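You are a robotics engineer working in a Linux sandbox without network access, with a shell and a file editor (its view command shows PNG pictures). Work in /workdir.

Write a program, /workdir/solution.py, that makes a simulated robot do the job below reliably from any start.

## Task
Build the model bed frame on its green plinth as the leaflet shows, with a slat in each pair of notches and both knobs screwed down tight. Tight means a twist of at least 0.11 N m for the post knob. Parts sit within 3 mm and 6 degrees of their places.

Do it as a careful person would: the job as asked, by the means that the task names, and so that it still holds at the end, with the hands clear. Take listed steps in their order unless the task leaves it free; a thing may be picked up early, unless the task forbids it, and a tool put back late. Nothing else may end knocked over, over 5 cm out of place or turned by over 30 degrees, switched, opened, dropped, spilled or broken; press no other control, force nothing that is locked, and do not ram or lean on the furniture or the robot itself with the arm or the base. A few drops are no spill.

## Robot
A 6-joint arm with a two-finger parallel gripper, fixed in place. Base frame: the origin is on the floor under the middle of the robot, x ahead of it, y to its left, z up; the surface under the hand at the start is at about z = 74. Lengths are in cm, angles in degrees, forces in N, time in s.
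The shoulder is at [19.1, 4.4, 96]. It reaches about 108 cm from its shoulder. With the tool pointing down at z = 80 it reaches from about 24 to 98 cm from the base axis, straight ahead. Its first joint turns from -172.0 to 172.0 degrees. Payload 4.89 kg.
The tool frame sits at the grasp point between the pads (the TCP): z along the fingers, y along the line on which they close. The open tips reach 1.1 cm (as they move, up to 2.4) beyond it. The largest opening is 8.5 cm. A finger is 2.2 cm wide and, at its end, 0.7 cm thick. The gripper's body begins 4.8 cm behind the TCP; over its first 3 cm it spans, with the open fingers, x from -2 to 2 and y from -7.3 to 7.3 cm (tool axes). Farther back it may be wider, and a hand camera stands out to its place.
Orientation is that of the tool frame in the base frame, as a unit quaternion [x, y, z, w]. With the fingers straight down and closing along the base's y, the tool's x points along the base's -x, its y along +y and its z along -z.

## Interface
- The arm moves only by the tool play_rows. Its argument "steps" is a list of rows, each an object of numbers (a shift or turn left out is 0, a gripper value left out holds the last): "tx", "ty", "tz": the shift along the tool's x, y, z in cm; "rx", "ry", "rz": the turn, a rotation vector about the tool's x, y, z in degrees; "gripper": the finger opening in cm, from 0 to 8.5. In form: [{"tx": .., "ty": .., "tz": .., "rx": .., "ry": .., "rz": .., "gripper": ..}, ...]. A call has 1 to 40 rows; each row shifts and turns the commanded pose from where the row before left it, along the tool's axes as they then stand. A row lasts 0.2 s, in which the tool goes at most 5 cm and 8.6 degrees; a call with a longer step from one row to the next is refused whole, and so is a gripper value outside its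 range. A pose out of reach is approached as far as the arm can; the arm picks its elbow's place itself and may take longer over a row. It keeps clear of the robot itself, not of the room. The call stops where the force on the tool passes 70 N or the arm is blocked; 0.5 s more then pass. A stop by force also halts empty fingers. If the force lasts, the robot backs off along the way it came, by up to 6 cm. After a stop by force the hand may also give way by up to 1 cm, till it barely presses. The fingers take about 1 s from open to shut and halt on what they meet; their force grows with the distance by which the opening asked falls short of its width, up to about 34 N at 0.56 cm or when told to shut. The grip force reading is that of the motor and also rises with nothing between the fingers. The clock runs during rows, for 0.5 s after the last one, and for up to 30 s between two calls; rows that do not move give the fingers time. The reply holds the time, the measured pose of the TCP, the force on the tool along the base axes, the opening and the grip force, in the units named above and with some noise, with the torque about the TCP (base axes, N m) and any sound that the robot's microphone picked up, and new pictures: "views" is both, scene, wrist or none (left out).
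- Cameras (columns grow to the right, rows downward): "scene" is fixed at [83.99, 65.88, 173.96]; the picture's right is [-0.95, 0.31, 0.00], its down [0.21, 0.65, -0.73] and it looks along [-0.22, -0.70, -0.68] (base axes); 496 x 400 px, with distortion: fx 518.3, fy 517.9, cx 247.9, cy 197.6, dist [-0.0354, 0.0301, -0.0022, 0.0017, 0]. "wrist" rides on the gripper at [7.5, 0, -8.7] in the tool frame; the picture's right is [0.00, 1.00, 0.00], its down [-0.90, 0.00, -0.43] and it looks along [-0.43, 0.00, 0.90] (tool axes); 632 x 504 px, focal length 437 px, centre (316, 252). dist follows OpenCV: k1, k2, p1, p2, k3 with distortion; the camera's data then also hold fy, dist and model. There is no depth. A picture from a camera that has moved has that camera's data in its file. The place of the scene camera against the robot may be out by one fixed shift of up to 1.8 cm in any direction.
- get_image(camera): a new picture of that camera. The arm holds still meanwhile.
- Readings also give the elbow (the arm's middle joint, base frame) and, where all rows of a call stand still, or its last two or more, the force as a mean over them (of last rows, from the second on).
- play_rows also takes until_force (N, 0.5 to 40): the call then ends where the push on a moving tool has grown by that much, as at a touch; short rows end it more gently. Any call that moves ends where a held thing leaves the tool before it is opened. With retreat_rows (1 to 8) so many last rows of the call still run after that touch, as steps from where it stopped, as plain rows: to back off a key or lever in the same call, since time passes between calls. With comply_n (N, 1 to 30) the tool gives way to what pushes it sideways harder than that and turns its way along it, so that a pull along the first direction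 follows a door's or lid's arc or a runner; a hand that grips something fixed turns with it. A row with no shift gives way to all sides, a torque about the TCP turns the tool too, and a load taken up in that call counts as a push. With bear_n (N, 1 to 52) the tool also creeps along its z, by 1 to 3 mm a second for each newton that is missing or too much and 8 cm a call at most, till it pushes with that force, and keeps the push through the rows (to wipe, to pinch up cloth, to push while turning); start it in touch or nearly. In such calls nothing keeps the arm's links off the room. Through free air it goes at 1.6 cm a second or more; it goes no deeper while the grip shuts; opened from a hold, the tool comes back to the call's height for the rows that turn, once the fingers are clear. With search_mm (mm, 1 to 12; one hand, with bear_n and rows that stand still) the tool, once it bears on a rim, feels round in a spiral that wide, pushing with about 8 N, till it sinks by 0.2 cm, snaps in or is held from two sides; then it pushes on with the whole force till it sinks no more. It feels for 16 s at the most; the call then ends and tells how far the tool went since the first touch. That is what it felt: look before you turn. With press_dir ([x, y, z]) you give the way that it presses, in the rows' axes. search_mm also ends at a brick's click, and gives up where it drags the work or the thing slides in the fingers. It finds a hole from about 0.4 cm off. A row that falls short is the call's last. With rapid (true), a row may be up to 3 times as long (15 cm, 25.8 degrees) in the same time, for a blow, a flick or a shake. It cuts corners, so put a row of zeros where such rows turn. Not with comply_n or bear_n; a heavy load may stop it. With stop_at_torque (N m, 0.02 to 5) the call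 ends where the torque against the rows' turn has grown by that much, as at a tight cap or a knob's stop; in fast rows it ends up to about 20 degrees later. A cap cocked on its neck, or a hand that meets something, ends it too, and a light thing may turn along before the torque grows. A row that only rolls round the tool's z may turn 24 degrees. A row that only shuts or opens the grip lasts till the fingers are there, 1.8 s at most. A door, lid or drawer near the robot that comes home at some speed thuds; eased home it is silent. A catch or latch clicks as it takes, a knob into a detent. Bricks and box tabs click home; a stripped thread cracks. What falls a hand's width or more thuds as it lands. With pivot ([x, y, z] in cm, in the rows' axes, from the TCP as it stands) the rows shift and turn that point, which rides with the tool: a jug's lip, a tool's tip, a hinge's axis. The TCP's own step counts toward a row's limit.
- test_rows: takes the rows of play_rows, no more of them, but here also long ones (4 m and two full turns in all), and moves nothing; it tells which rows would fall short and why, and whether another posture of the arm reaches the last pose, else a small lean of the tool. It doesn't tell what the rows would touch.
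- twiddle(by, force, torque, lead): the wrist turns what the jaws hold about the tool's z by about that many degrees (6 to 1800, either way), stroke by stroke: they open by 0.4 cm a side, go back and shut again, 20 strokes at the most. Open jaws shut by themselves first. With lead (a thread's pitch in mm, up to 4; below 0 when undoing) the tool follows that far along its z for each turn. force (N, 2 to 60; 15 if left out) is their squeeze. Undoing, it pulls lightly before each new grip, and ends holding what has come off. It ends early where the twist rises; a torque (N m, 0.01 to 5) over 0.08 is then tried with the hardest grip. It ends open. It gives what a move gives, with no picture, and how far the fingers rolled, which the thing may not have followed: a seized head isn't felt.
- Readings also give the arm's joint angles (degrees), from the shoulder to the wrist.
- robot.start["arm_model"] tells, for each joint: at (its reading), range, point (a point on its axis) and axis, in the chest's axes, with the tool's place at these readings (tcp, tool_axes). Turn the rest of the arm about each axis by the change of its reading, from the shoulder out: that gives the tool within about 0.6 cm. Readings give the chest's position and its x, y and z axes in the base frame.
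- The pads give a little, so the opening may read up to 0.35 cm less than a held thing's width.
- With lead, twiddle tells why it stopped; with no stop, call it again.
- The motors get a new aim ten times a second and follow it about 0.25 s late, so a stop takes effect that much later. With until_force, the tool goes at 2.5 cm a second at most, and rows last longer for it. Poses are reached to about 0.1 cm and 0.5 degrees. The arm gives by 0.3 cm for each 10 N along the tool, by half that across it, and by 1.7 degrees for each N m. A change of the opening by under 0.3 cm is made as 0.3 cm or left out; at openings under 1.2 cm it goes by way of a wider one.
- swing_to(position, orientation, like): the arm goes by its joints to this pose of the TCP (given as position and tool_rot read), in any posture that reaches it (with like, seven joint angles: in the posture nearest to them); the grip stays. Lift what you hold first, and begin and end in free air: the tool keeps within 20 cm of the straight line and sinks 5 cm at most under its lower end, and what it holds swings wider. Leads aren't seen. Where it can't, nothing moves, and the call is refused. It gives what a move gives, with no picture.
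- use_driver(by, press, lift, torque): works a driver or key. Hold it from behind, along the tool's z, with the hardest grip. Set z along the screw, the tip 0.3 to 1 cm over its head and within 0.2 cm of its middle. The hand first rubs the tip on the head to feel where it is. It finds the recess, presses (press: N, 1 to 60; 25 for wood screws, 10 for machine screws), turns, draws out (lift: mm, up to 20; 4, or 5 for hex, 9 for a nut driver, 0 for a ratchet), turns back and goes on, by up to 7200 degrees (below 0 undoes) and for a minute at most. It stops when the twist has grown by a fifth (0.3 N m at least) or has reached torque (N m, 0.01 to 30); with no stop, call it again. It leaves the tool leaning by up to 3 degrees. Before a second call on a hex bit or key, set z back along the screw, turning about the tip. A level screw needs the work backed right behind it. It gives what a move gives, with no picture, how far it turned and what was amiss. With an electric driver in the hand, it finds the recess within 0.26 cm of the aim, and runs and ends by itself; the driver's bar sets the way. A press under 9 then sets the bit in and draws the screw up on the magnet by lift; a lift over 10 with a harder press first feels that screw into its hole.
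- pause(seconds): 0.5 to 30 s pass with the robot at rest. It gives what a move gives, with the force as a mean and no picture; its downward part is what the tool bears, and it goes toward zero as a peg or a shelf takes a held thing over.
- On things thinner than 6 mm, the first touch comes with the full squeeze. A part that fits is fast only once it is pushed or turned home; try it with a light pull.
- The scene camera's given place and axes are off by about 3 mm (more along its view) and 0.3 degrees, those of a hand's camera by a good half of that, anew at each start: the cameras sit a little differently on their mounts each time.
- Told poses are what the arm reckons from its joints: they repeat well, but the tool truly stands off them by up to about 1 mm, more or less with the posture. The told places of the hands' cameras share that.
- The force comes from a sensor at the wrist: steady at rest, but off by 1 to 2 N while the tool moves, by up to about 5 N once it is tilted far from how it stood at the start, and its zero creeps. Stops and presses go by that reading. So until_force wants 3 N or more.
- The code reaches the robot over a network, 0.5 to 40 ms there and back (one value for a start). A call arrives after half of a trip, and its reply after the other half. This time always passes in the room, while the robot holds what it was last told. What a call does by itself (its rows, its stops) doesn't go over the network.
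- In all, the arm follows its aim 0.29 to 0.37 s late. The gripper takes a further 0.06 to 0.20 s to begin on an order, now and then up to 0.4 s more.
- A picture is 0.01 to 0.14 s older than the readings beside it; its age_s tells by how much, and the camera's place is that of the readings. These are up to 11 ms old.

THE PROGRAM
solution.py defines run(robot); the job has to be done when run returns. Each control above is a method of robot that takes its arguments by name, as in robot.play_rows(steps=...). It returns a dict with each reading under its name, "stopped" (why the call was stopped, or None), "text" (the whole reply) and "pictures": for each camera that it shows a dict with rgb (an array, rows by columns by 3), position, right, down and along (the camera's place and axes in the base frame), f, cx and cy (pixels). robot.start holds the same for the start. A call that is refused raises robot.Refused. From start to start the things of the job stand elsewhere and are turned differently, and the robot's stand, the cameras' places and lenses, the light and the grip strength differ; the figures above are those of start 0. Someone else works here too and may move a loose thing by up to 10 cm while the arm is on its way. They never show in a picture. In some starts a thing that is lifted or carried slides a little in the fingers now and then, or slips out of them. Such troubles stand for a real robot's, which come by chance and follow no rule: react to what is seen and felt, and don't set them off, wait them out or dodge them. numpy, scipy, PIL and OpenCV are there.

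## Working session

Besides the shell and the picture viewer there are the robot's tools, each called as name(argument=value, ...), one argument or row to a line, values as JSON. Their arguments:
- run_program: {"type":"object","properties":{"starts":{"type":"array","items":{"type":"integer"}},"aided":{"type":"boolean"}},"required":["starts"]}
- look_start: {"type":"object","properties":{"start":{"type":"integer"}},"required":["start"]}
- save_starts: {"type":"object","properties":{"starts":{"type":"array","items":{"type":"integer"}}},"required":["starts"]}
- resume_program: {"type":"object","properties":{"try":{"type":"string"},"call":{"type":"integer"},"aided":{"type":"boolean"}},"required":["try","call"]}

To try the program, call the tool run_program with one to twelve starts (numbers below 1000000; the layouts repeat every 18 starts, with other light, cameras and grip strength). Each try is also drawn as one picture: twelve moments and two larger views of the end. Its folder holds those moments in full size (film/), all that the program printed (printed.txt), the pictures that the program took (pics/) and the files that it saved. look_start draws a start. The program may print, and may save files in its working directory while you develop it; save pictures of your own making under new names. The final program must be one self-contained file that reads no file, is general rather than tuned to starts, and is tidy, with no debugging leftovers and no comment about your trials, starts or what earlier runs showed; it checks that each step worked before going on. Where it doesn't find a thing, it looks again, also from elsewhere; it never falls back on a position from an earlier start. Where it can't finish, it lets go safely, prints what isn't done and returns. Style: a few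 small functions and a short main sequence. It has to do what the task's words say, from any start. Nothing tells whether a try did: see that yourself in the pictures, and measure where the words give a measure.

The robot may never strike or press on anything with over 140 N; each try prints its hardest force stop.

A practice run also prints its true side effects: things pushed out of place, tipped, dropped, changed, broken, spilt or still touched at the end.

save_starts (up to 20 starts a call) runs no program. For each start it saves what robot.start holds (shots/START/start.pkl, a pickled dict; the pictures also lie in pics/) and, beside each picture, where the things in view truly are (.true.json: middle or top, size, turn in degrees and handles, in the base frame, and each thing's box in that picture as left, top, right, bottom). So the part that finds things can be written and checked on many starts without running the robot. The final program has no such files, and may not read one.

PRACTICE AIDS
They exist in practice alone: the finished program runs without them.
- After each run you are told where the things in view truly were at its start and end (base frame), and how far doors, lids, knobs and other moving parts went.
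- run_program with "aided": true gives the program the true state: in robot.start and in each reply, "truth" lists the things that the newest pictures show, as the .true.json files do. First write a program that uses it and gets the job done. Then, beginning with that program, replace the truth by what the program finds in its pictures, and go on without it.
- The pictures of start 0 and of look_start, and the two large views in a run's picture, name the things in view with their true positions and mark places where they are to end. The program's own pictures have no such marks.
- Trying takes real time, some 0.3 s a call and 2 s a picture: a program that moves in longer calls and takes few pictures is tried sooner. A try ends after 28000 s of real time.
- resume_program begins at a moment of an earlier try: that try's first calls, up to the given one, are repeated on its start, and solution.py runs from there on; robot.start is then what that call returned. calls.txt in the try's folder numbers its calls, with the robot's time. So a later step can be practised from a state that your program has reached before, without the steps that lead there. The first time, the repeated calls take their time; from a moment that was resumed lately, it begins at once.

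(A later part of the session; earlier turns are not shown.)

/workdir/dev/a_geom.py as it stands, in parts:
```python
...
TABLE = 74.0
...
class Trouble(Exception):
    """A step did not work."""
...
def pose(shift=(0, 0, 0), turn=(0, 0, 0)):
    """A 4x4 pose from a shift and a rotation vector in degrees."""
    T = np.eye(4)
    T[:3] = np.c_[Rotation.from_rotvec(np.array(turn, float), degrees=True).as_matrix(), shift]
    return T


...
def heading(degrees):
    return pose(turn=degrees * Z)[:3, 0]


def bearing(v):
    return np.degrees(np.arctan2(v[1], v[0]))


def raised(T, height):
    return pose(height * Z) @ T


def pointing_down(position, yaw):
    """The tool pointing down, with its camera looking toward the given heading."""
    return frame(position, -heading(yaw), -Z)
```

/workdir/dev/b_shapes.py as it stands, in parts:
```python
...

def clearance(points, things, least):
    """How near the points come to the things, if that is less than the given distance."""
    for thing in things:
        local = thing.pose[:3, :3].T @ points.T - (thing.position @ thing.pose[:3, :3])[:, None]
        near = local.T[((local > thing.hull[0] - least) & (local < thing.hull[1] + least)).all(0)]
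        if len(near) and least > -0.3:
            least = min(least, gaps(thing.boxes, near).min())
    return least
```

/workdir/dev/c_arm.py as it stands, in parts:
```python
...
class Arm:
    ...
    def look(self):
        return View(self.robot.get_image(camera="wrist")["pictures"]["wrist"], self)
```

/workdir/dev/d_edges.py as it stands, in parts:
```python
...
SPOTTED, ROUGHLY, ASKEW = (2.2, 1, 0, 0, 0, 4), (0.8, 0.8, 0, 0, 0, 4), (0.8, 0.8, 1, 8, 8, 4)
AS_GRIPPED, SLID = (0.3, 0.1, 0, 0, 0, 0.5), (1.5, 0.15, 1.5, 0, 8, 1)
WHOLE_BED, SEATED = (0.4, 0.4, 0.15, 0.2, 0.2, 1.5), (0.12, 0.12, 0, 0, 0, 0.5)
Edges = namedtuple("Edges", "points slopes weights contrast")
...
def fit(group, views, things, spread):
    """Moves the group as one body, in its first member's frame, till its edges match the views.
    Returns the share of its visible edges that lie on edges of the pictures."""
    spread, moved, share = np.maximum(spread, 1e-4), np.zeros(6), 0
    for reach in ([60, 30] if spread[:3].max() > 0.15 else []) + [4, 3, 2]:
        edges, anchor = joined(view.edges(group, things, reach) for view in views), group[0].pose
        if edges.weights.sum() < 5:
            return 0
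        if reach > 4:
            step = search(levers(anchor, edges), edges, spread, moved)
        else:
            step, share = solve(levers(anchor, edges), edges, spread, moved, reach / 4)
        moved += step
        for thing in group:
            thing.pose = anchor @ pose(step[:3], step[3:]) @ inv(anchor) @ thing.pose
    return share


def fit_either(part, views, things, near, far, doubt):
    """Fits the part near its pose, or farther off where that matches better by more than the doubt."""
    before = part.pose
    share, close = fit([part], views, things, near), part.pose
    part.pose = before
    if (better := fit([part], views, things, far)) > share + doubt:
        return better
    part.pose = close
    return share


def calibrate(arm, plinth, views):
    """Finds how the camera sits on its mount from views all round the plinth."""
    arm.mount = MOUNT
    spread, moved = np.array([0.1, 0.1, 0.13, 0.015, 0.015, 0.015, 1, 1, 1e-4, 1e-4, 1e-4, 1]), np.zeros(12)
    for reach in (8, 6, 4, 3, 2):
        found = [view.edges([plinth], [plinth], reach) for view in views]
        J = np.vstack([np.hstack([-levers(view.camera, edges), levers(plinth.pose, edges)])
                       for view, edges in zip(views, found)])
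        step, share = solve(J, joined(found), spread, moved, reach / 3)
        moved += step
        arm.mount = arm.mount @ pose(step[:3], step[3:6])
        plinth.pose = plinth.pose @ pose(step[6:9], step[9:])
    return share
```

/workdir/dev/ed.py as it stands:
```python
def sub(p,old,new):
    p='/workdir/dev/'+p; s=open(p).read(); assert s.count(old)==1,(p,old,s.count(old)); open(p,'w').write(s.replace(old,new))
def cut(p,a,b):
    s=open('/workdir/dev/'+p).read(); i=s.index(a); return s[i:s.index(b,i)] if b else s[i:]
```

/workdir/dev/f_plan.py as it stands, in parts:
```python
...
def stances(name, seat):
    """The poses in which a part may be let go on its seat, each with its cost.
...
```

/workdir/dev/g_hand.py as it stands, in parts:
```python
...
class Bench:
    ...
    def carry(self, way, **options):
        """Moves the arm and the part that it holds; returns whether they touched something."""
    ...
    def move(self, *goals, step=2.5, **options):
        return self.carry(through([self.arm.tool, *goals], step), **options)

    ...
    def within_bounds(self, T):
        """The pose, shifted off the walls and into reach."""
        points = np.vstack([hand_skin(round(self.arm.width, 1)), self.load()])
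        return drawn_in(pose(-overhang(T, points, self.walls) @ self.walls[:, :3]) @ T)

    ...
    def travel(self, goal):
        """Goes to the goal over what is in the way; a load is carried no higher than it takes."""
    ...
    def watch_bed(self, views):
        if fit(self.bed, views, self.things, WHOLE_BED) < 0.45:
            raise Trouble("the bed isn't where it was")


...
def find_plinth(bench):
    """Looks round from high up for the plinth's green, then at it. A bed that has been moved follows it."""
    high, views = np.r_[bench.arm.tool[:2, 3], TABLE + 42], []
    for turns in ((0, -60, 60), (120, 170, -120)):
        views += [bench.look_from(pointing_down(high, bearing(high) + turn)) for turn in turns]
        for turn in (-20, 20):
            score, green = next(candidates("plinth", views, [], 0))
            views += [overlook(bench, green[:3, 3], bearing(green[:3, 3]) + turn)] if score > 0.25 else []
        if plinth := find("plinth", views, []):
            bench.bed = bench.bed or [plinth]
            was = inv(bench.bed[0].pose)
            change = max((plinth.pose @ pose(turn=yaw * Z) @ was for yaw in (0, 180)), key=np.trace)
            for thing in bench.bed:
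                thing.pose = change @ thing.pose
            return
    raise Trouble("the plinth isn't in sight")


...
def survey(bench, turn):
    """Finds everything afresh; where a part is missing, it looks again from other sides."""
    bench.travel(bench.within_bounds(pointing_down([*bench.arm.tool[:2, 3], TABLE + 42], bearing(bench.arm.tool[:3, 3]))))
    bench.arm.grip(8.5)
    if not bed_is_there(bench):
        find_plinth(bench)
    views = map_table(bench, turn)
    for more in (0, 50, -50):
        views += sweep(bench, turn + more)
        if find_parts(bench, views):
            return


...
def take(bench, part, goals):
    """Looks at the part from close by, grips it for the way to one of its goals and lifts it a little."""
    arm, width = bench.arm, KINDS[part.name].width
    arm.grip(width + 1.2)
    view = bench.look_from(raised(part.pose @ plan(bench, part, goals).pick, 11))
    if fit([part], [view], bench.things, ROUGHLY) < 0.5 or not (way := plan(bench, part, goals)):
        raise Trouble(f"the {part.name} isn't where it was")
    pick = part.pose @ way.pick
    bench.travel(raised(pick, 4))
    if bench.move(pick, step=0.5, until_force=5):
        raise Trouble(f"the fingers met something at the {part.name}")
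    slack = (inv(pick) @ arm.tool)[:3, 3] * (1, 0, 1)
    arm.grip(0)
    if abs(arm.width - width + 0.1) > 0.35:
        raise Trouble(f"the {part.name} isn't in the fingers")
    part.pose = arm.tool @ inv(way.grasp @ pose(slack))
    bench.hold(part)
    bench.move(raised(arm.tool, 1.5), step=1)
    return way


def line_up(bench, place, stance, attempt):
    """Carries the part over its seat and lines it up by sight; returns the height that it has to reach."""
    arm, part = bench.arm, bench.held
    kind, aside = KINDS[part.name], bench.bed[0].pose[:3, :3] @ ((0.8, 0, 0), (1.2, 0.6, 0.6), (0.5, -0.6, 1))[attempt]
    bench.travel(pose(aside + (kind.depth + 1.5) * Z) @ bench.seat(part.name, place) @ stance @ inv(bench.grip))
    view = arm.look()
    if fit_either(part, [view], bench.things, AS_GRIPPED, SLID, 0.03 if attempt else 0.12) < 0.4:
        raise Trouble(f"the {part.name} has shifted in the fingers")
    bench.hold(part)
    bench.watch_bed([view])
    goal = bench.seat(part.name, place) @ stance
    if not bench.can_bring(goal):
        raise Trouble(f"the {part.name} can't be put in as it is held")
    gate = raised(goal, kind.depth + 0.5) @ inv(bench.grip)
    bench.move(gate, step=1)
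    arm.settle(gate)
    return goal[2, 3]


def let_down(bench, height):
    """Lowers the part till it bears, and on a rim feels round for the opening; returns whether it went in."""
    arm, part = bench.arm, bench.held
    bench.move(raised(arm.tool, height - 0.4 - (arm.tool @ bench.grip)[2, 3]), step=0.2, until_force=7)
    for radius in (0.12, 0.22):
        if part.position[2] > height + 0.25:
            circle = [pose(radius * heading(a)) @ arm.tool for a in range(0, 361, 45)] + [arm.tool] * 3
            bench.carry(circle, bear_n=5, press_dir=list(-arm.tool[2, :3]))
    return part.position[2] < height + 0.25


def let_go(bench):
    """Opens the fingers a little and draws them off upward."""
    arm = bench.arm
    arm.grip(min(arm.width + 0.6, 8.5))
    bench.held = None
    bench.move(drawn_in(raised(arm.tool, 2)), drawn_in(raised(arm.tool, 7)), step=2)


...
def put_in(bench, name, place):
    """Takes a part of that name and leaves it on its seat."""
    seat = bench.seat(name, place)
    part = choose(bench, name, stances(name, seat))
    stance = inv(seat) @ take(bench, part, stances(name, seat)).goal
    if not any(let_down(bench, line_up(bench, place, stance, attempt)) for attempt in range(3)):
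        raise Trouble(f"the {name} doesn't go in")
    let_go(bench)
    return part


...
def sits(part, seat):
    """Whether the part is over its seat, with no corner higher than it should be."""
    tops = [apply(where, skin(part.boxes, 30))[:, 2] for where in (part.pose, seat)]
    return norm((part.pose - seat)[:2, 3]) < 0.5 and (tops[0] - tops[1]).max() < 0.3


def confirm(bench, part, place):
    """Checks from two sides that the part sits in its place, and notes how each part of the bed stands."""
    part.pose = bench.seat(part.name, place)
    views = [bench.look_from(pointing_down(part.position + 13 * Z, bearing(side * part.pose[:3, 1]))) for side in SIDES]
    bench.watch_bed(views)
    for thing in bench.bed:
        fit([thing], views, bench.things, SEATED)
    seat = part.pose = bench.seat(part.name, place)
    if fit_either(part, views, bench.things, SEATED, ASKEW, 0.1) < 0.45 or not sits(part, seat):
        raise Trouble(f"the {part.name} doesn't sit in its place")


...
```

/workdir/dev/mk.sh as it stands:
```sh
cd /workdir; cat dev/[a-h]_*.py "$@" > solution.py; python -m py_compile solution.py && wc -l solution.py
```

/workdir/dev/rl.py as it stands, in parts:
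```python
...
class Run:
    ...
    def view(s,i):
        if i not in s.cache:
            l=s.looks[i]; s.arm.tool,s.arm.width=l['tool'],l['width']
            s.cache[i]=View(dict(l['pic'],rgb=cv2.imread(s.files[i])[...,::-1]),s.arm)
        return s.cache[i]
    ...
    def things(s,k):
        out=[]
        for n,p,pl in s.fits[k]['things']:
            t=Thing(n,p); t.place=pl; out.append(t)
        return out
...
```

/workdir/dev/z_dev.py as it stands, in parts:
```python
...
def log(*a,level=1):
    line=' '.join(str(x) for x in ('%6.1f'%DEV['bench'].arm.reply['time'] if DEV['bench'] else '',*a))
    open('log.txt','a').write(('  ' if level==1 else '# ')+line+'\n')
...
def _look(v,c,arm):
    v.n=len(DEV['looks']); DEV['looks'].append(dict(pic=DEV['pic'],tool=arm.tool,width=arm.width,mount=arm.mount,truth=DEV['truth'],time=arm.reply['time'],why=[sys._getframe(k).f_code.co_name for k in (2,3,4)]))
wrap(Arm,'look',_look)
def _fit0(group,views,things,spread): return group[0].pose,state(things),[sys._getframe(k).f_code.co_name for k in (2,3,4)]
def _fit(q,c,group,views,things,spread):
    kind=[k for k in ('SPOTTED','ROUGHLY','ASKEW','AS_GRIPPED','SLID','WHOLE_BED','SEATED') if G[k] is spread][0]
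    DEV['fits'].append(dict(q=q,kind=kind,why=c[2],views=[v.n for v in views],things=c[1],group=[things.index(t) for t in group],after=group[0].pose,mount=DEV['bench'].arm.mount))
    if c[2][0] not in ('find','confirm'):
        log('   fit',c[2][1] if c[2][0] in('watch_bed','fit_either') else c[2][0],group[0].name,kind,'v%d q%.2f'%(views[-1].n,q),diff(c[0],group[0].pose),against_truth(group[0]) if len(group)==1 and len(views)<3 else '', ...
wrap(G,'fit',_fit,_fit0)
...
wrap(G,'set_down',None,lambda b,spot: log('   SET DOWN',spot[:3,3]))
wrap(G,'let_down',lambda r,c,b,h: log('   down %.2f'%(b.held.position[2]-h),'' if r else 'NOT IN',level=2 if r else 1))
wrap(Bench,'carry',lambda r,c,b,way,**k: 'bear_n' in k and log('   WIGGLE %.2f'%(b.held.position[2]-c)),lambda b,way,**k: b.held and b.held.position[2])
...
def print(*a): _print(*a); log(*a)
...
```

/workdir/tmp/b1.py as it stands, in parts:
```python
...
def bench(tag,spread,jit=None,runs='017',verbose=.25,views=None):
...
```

View /workdir/tmp/m.png

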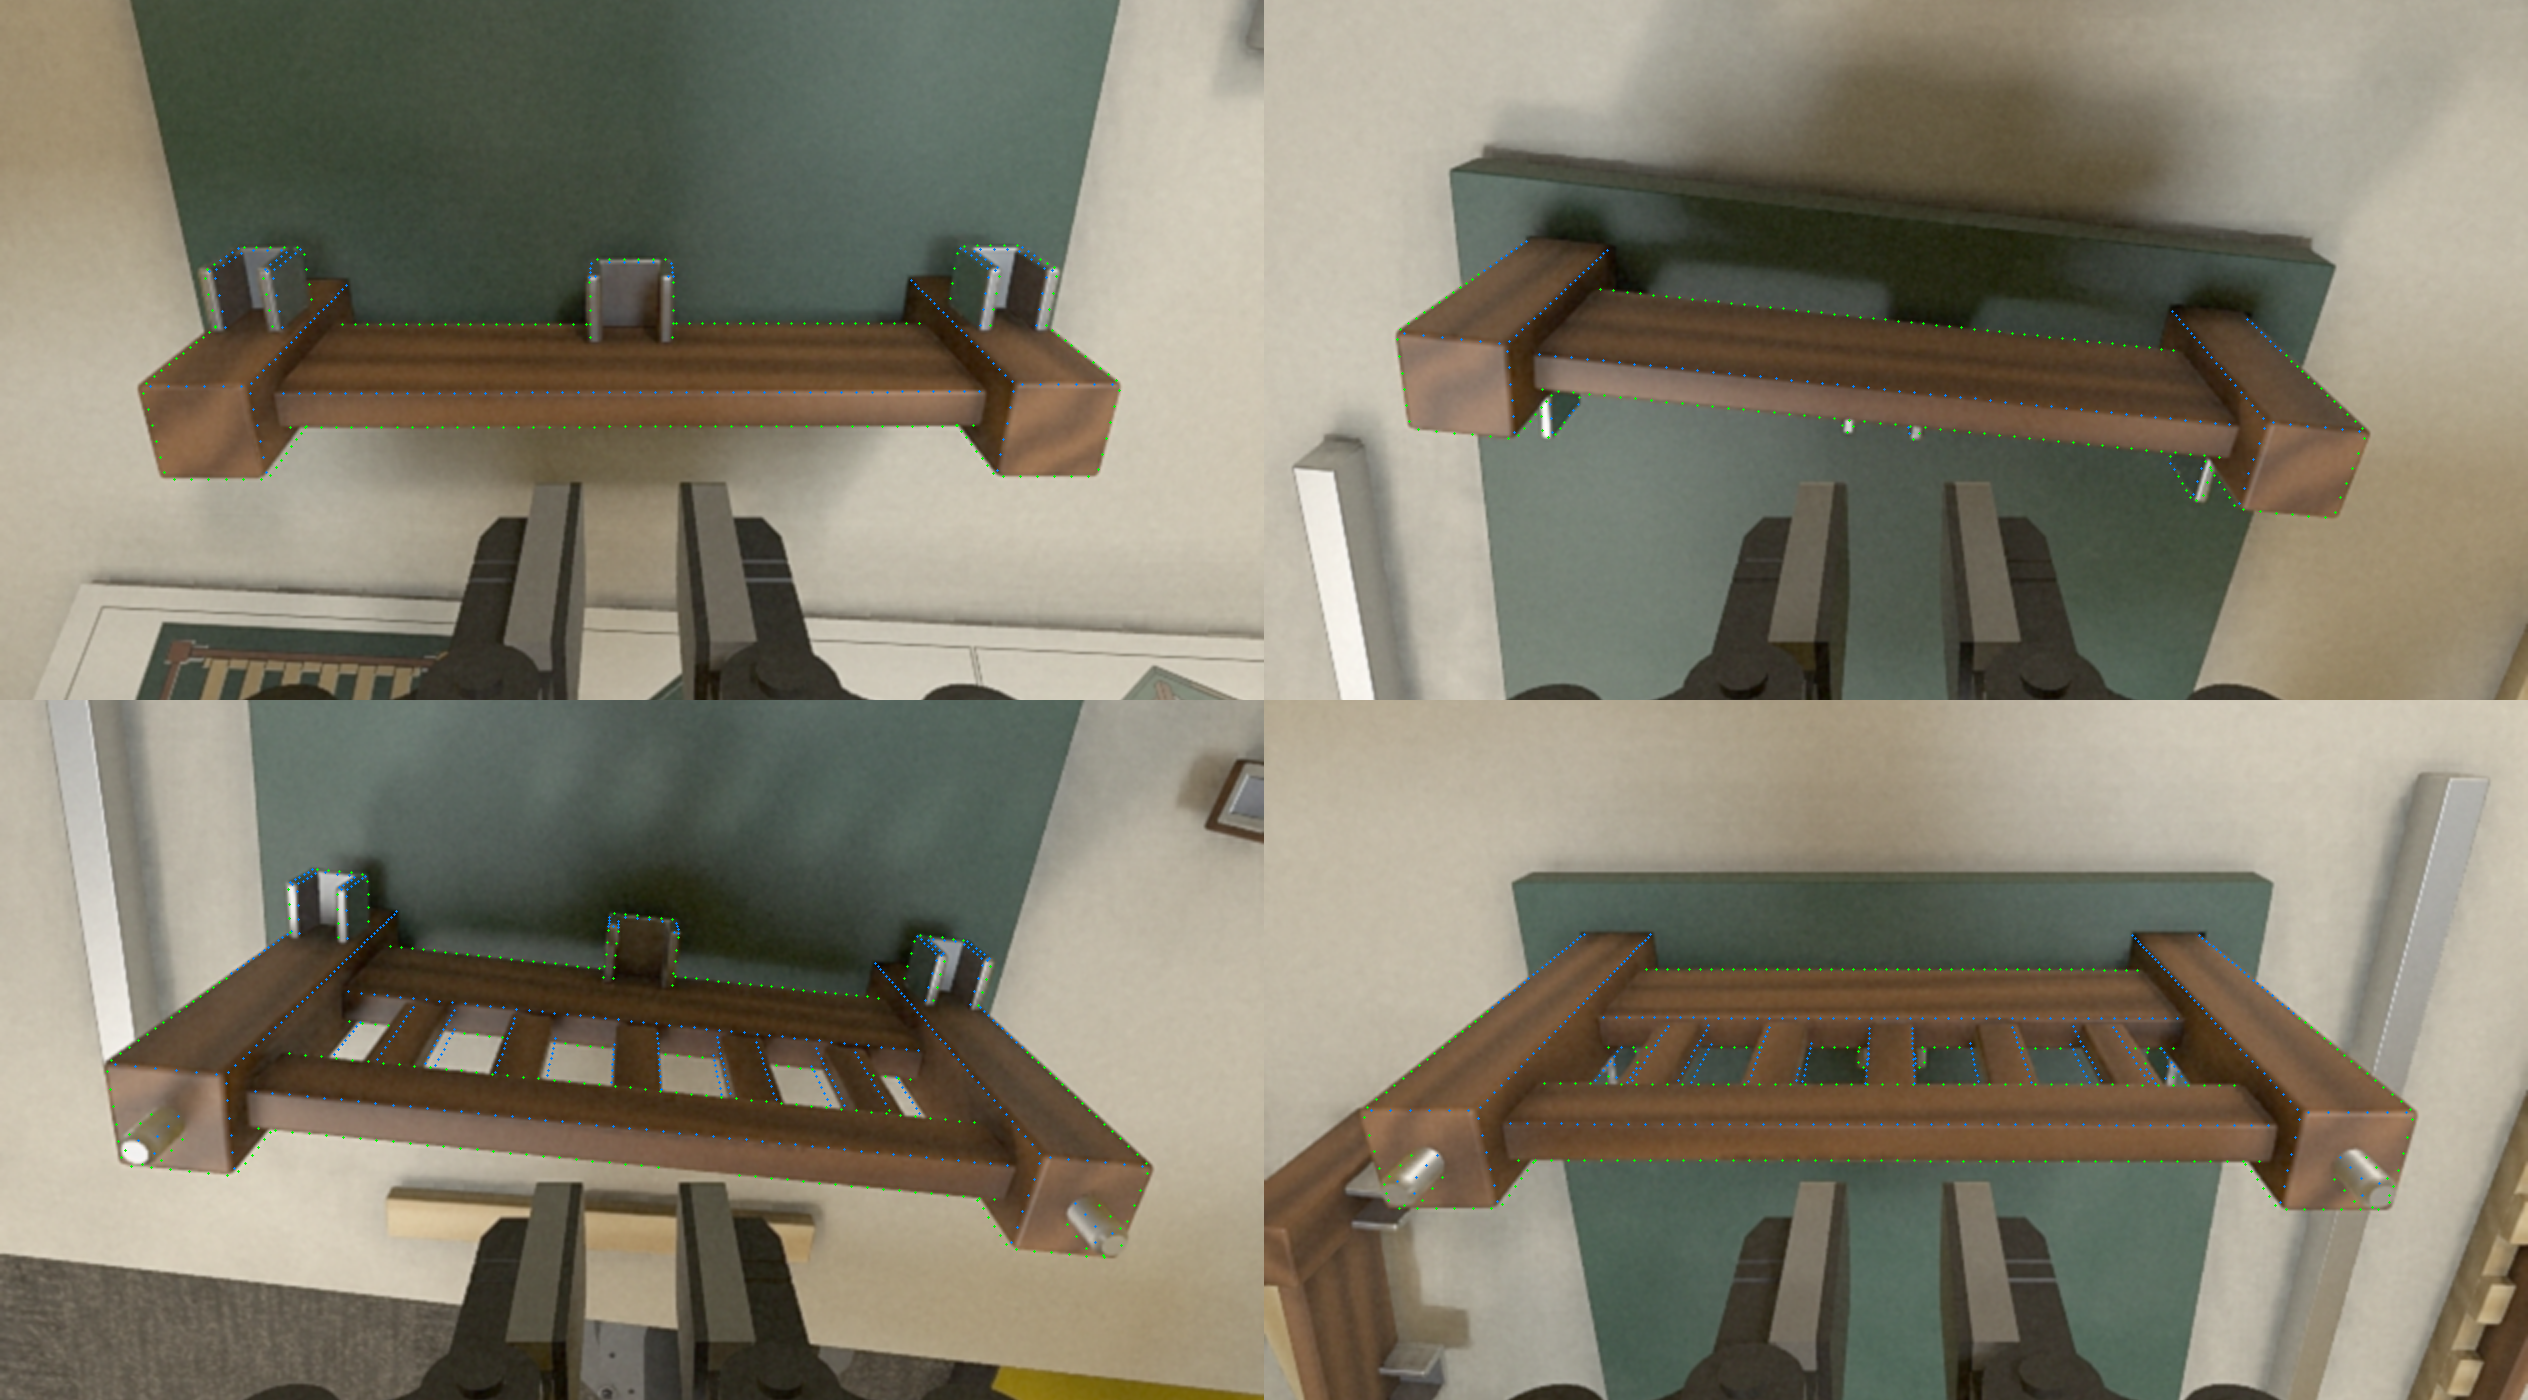

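```bash
cd /workdir; cat > tmp/i2.py <<'E'
from rl import *
NEAR=(0.15,0.15,0.15,0.2,0.2,0.5)
rows=[]
for d in sorted(glob.glob('/workdir/runs/022_*')):
    r=Run(d.split('/')[-1]); n=0
    for k,f in enumerate(r.fits):
        if f['kind']=='WHOLE_BED' and f['why'][1]!='map_table':
            tr=[t for i in range(f['views'][-1]+1) for t in r.looks[i]['truth'] if 'plinth' in t['name']][-1]
            th=r.things(k); e0=(tr['centre']-th[0].position)@th[0].pose[:3,:3]
            e=(tr['centre']-f['after'][:3,3])@th[0].pose[:3,:3]
            n+=1
            if norm(e[:2])>.25 or norm((e-e0)[:2])>.25:
                V=[r.view(i) for i in f['views']]; out=[]
                for sp in (NEAR,WHOLE_BED):
                    th=r.things(k); q=fit([th[i] for i in f['group']],V,th,sp); out.append('q%.2f %s'%(q,((tr['centre']-th[0].position)@th[0].pose[:3,:3]-.9*Z).round(2)))
                print(d[-2:],f['why'][1],len(f['group']),'before',e0[:2].round(2),'logged',e[:2].round(2),*out)
    r.cache={}
E
time ./py tmp/i2.py
```

```text
55 confirm 2 before [-0.04  0.08] logged [-0.3   0.08] q0.87 [-0.03  0.08 -0.03] q0.81 [-0.3   0.08 -0.03]
55 line_up 3 before [-0.1   0.06] logged [-0.42  0.03] q0.95 [-0.16  0.03 -0.07] q0.95 [-0.42  0.03 -0.05]
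55 confirm 3 before [-0.42  0.03] logged [-0.16  0.03] q0.71 [-0.25  0.05 -0.07] q0.75 [-0.18  0.03 -0.18]
56 confirm 2 before [0.03 0.01] logged [-0.25 -0.03] q0.92 [ 0.01 -0.03  0.01] q0.88 [-0.25 -0.03  0.01]
57 tighten 13 before [ 0.02 -0.21] logged [-0.04 -0.32] q0.77 [-0.03 -0.3  -0.25] q0.76 [-0.03 -0.31 -0.26]
60 confirm 2 before [0.01 0.1 ] logged [-0.26  0.08] q0.83 [ 0.    0.08 -0.01] q0.83 [-0.26  0.08 -0.02]
60 line_up 3 before [-0.26  0.08] logged [-0.25  0.02] q0.84 [-0.29  0.01 -0.  ] q0.81 [-0.31  0.01 -0.  ]
60 confirm 3 before [-0.25  0.02] logged [0.07 0.06] q0.62 [-0.29  0.05  0.02] q0.70 [0.03 0.05 0.03]
61 confirm 2 before [ 0.01 -0.03] logged [0.41 0.01] q0.90 [ 0.03 -0.01  0.04] q0.87 [0.41 0.01 0.04]
61 line_up 3 before [0.42 0.01] logged [ 0.09 -0.07] q0.88 [ 0.41 -0.06  0.01] q0.86 [ 0.1  -0.06 -0.01]
64 confirm 2 before [-0.15  0.06] logged [-0.35  0.07] q0.73 [-0.12  0.08 -0.01] q0.79 [-0.35  0.07 -0.01]
64 line_up 3 before [-0.36  0.07] logged [-0.36  0.06] q0.83 [-0.37  0.06  0.  ] q0.81 [-0.37  0.06  0.01]
real	0m4.755s
user	0m4.453s
sys	0m0.372s
```

```bash
cd /workdir; cat > tmp/p1.py <<'E'
from ed import *
sub('d_edges.py',cut('d_edges.py','def fit_either','def calibrate'),'''def fit_either(group, views, things, near, far, doubt=0.1):
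    """Fits the group near its pose, or farther off where that matches better by more than the doubt."""
    before, results = [thing.pose for thing in group], []
    for spread, handicap in ((near, 0), (far, doubt)):
        share = fit(group, views, things, spread)
        results.append((share - handicap, share, [thing.pose for thing in group]))
        set_poses(group, before)
    _, share, poses = max(results, key=lambda result: result[0])
    set_poses(group, poses)
    return share


''')
sub('d_edges.py','''        for thing in group:
            thing.pose = anchor @ pose(step[:3], step[3:]) @ inv(anchor) @ thing.pose
''','''        set_poses(group, [anchor @ pose(step[:3], step[3:]) @ inv(anchor) @ thing.pose for thing in group])
''')
sub('b_shapes.py','def clearance(','''def set_poses(things, poses):
    for thing, where in zip(things, poses):
        thing.pose = where


def clearance(''')
sub('d_edges.py','''WHOLE_BED, SEATED = (0.4, 0.4, 0.15, 0.2, 0.2, 1.5), (0.12, 0.12, 0, 0, 0, 0.5)''',
'''AT_REST, NUDGED = (0.15, 0.15, 0.15, 0.2, 0.2, 0.5), (0.5, 0.5, 0.15, 0.2, 0.2, 1.5)
SEATED = (0.12, 0.12, 0, 0, 0, 0.5)''')
sub('g_hand.py','fit(self.bed, views, self.things, WHOLE_BED)','fit_either(self.bed, views, self.things, AT_REST, NUDGED)')
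sub('g_hand.py','''            for thing in bench.bed:
                thing.pose = change @ thing.pose
            return
''','''            return set_poses(bench.bed, [change @ thing.pose for thing in bench.bed])
''')
sub('g_hand.py','fit_either(part, [view]','fit_either([part], [view]')
sub('g_hand.py','fit_either(part, views, bench.things, SEATED, ASKEW, 0.1)','fit_either([part], views, bench.things, SEATED, ASKEW)')
sub('g_hand.py','''    bench.travel(raised(pick, 4))
''','''    bench.travel(raised(pick, 4))
    if fit([part], [arm.look()], bench.things, SEATED) < 0.4:
        raise Trouble(f"the {part.name} has been moved")
''')
sub('g_hand.py',cut('g_hand.py','def let_down','def let_go'),'''def let_down(bench, height, first_grip):
    """Lowers the part till it bears, and on a rim feels round for the opening; returns whether it went in.
    The part may hang as it was first gripped or as it was last seen."""
    arm = bench.arm
    low, high = sorted(arm.tool[2, 3] + height - (arm.tool @ grip)[2, 3] for grip in (first_grip, bench.grip))
    bench.move(raised(arm.tool, low - 0.4 - arm.tool[2, 3]), step=0.2, until_force=7)
    for radius in (0.12, 0.22):
        if arm.tool[2, 3] > high + 0.25:
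            circle = [pose(radius * heading(a)) @ arm.tool for a in range(0, 361, 45)] + [arm.tool] * 3
            bench.carry(circle, bear_n=5, press_dir=list(-arm.tool[2, :3]))
    return arm.tool[2, 3] < high + 0.25


''')
sub('g_hand.py','''    stance = inv(seat) @ take(bench, part, stances(name, seat)).goal
    if not any(let_down(bench, line_up(bench, place, stance, attempt)) for attempt in range(3)):''','''    stance, grip = inv(seat) @ take(bench, part, stances(name, seat)).goal, bench.grip
    if not any(let_down(bench, line_up(bench, place, stance, attempt), grip) for attempt in range(3)):''')
sub('g_hand.py','''    bench.watch_bed([view])
    if fit([knob], [view], bench.things, ROUGHLY) < 0.45 or not sits(knob, bench.seat("knob", place)):
        raise Trouble("the knob isn't on its stud")
    above = pointing_down(bench.seat("knob", place)[:3, 3] + 6.3 * Z, ahead)
''','''    bench.watch_bed([view])
    seat = knob.pose = bench.seat("knob", place)
    if fit([knob], [view], bench.things, ROUGHLY) < 0.45 or not sits(knob, seat):
        raise Trouble("the knob isn't on its stud")
    above = pointing_down(seat[:3, 3] + 6.3 * Z, ahead)
''')
sub('g_hand.py','''    bench.travel(bench.within_bounds(pointing_down([*bench.arm.tool[:2, 3], TABLE + 42], bearing(bench.arm.tool[:3, 3]))))
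''','''    high = np.r_[bench.arm.tool[:2, 3], TABLE + 42]
    bench.travel(bench.within_bounds(pointing_down(high, bearing(high))))
''')
sub('z_dev.py',"'WHOLE_BED','SEATED'","'AT_REST','NUDGED','SEATED'")
sub('z_dev.py',"for k in (2,3,4)]\ndef _fit(","for k in (2,3,4,5)]\ndef _fit(")
sub('z_dev.py',"c[2][1] if c[2][0] in('watch_bed','fit_either') else c[2][0]","[w for w in c[2] if w not in('watch_bed','fit_either')][0]")
sub('z_dev.py',"lambda r,c,b,h: log('   down","lambda r,c,b,h,g: log('   down")
E
./py tmp/p1.py; sh dev/mk.sh dev/z_dev.py
```

```text
1091 solution.py
```

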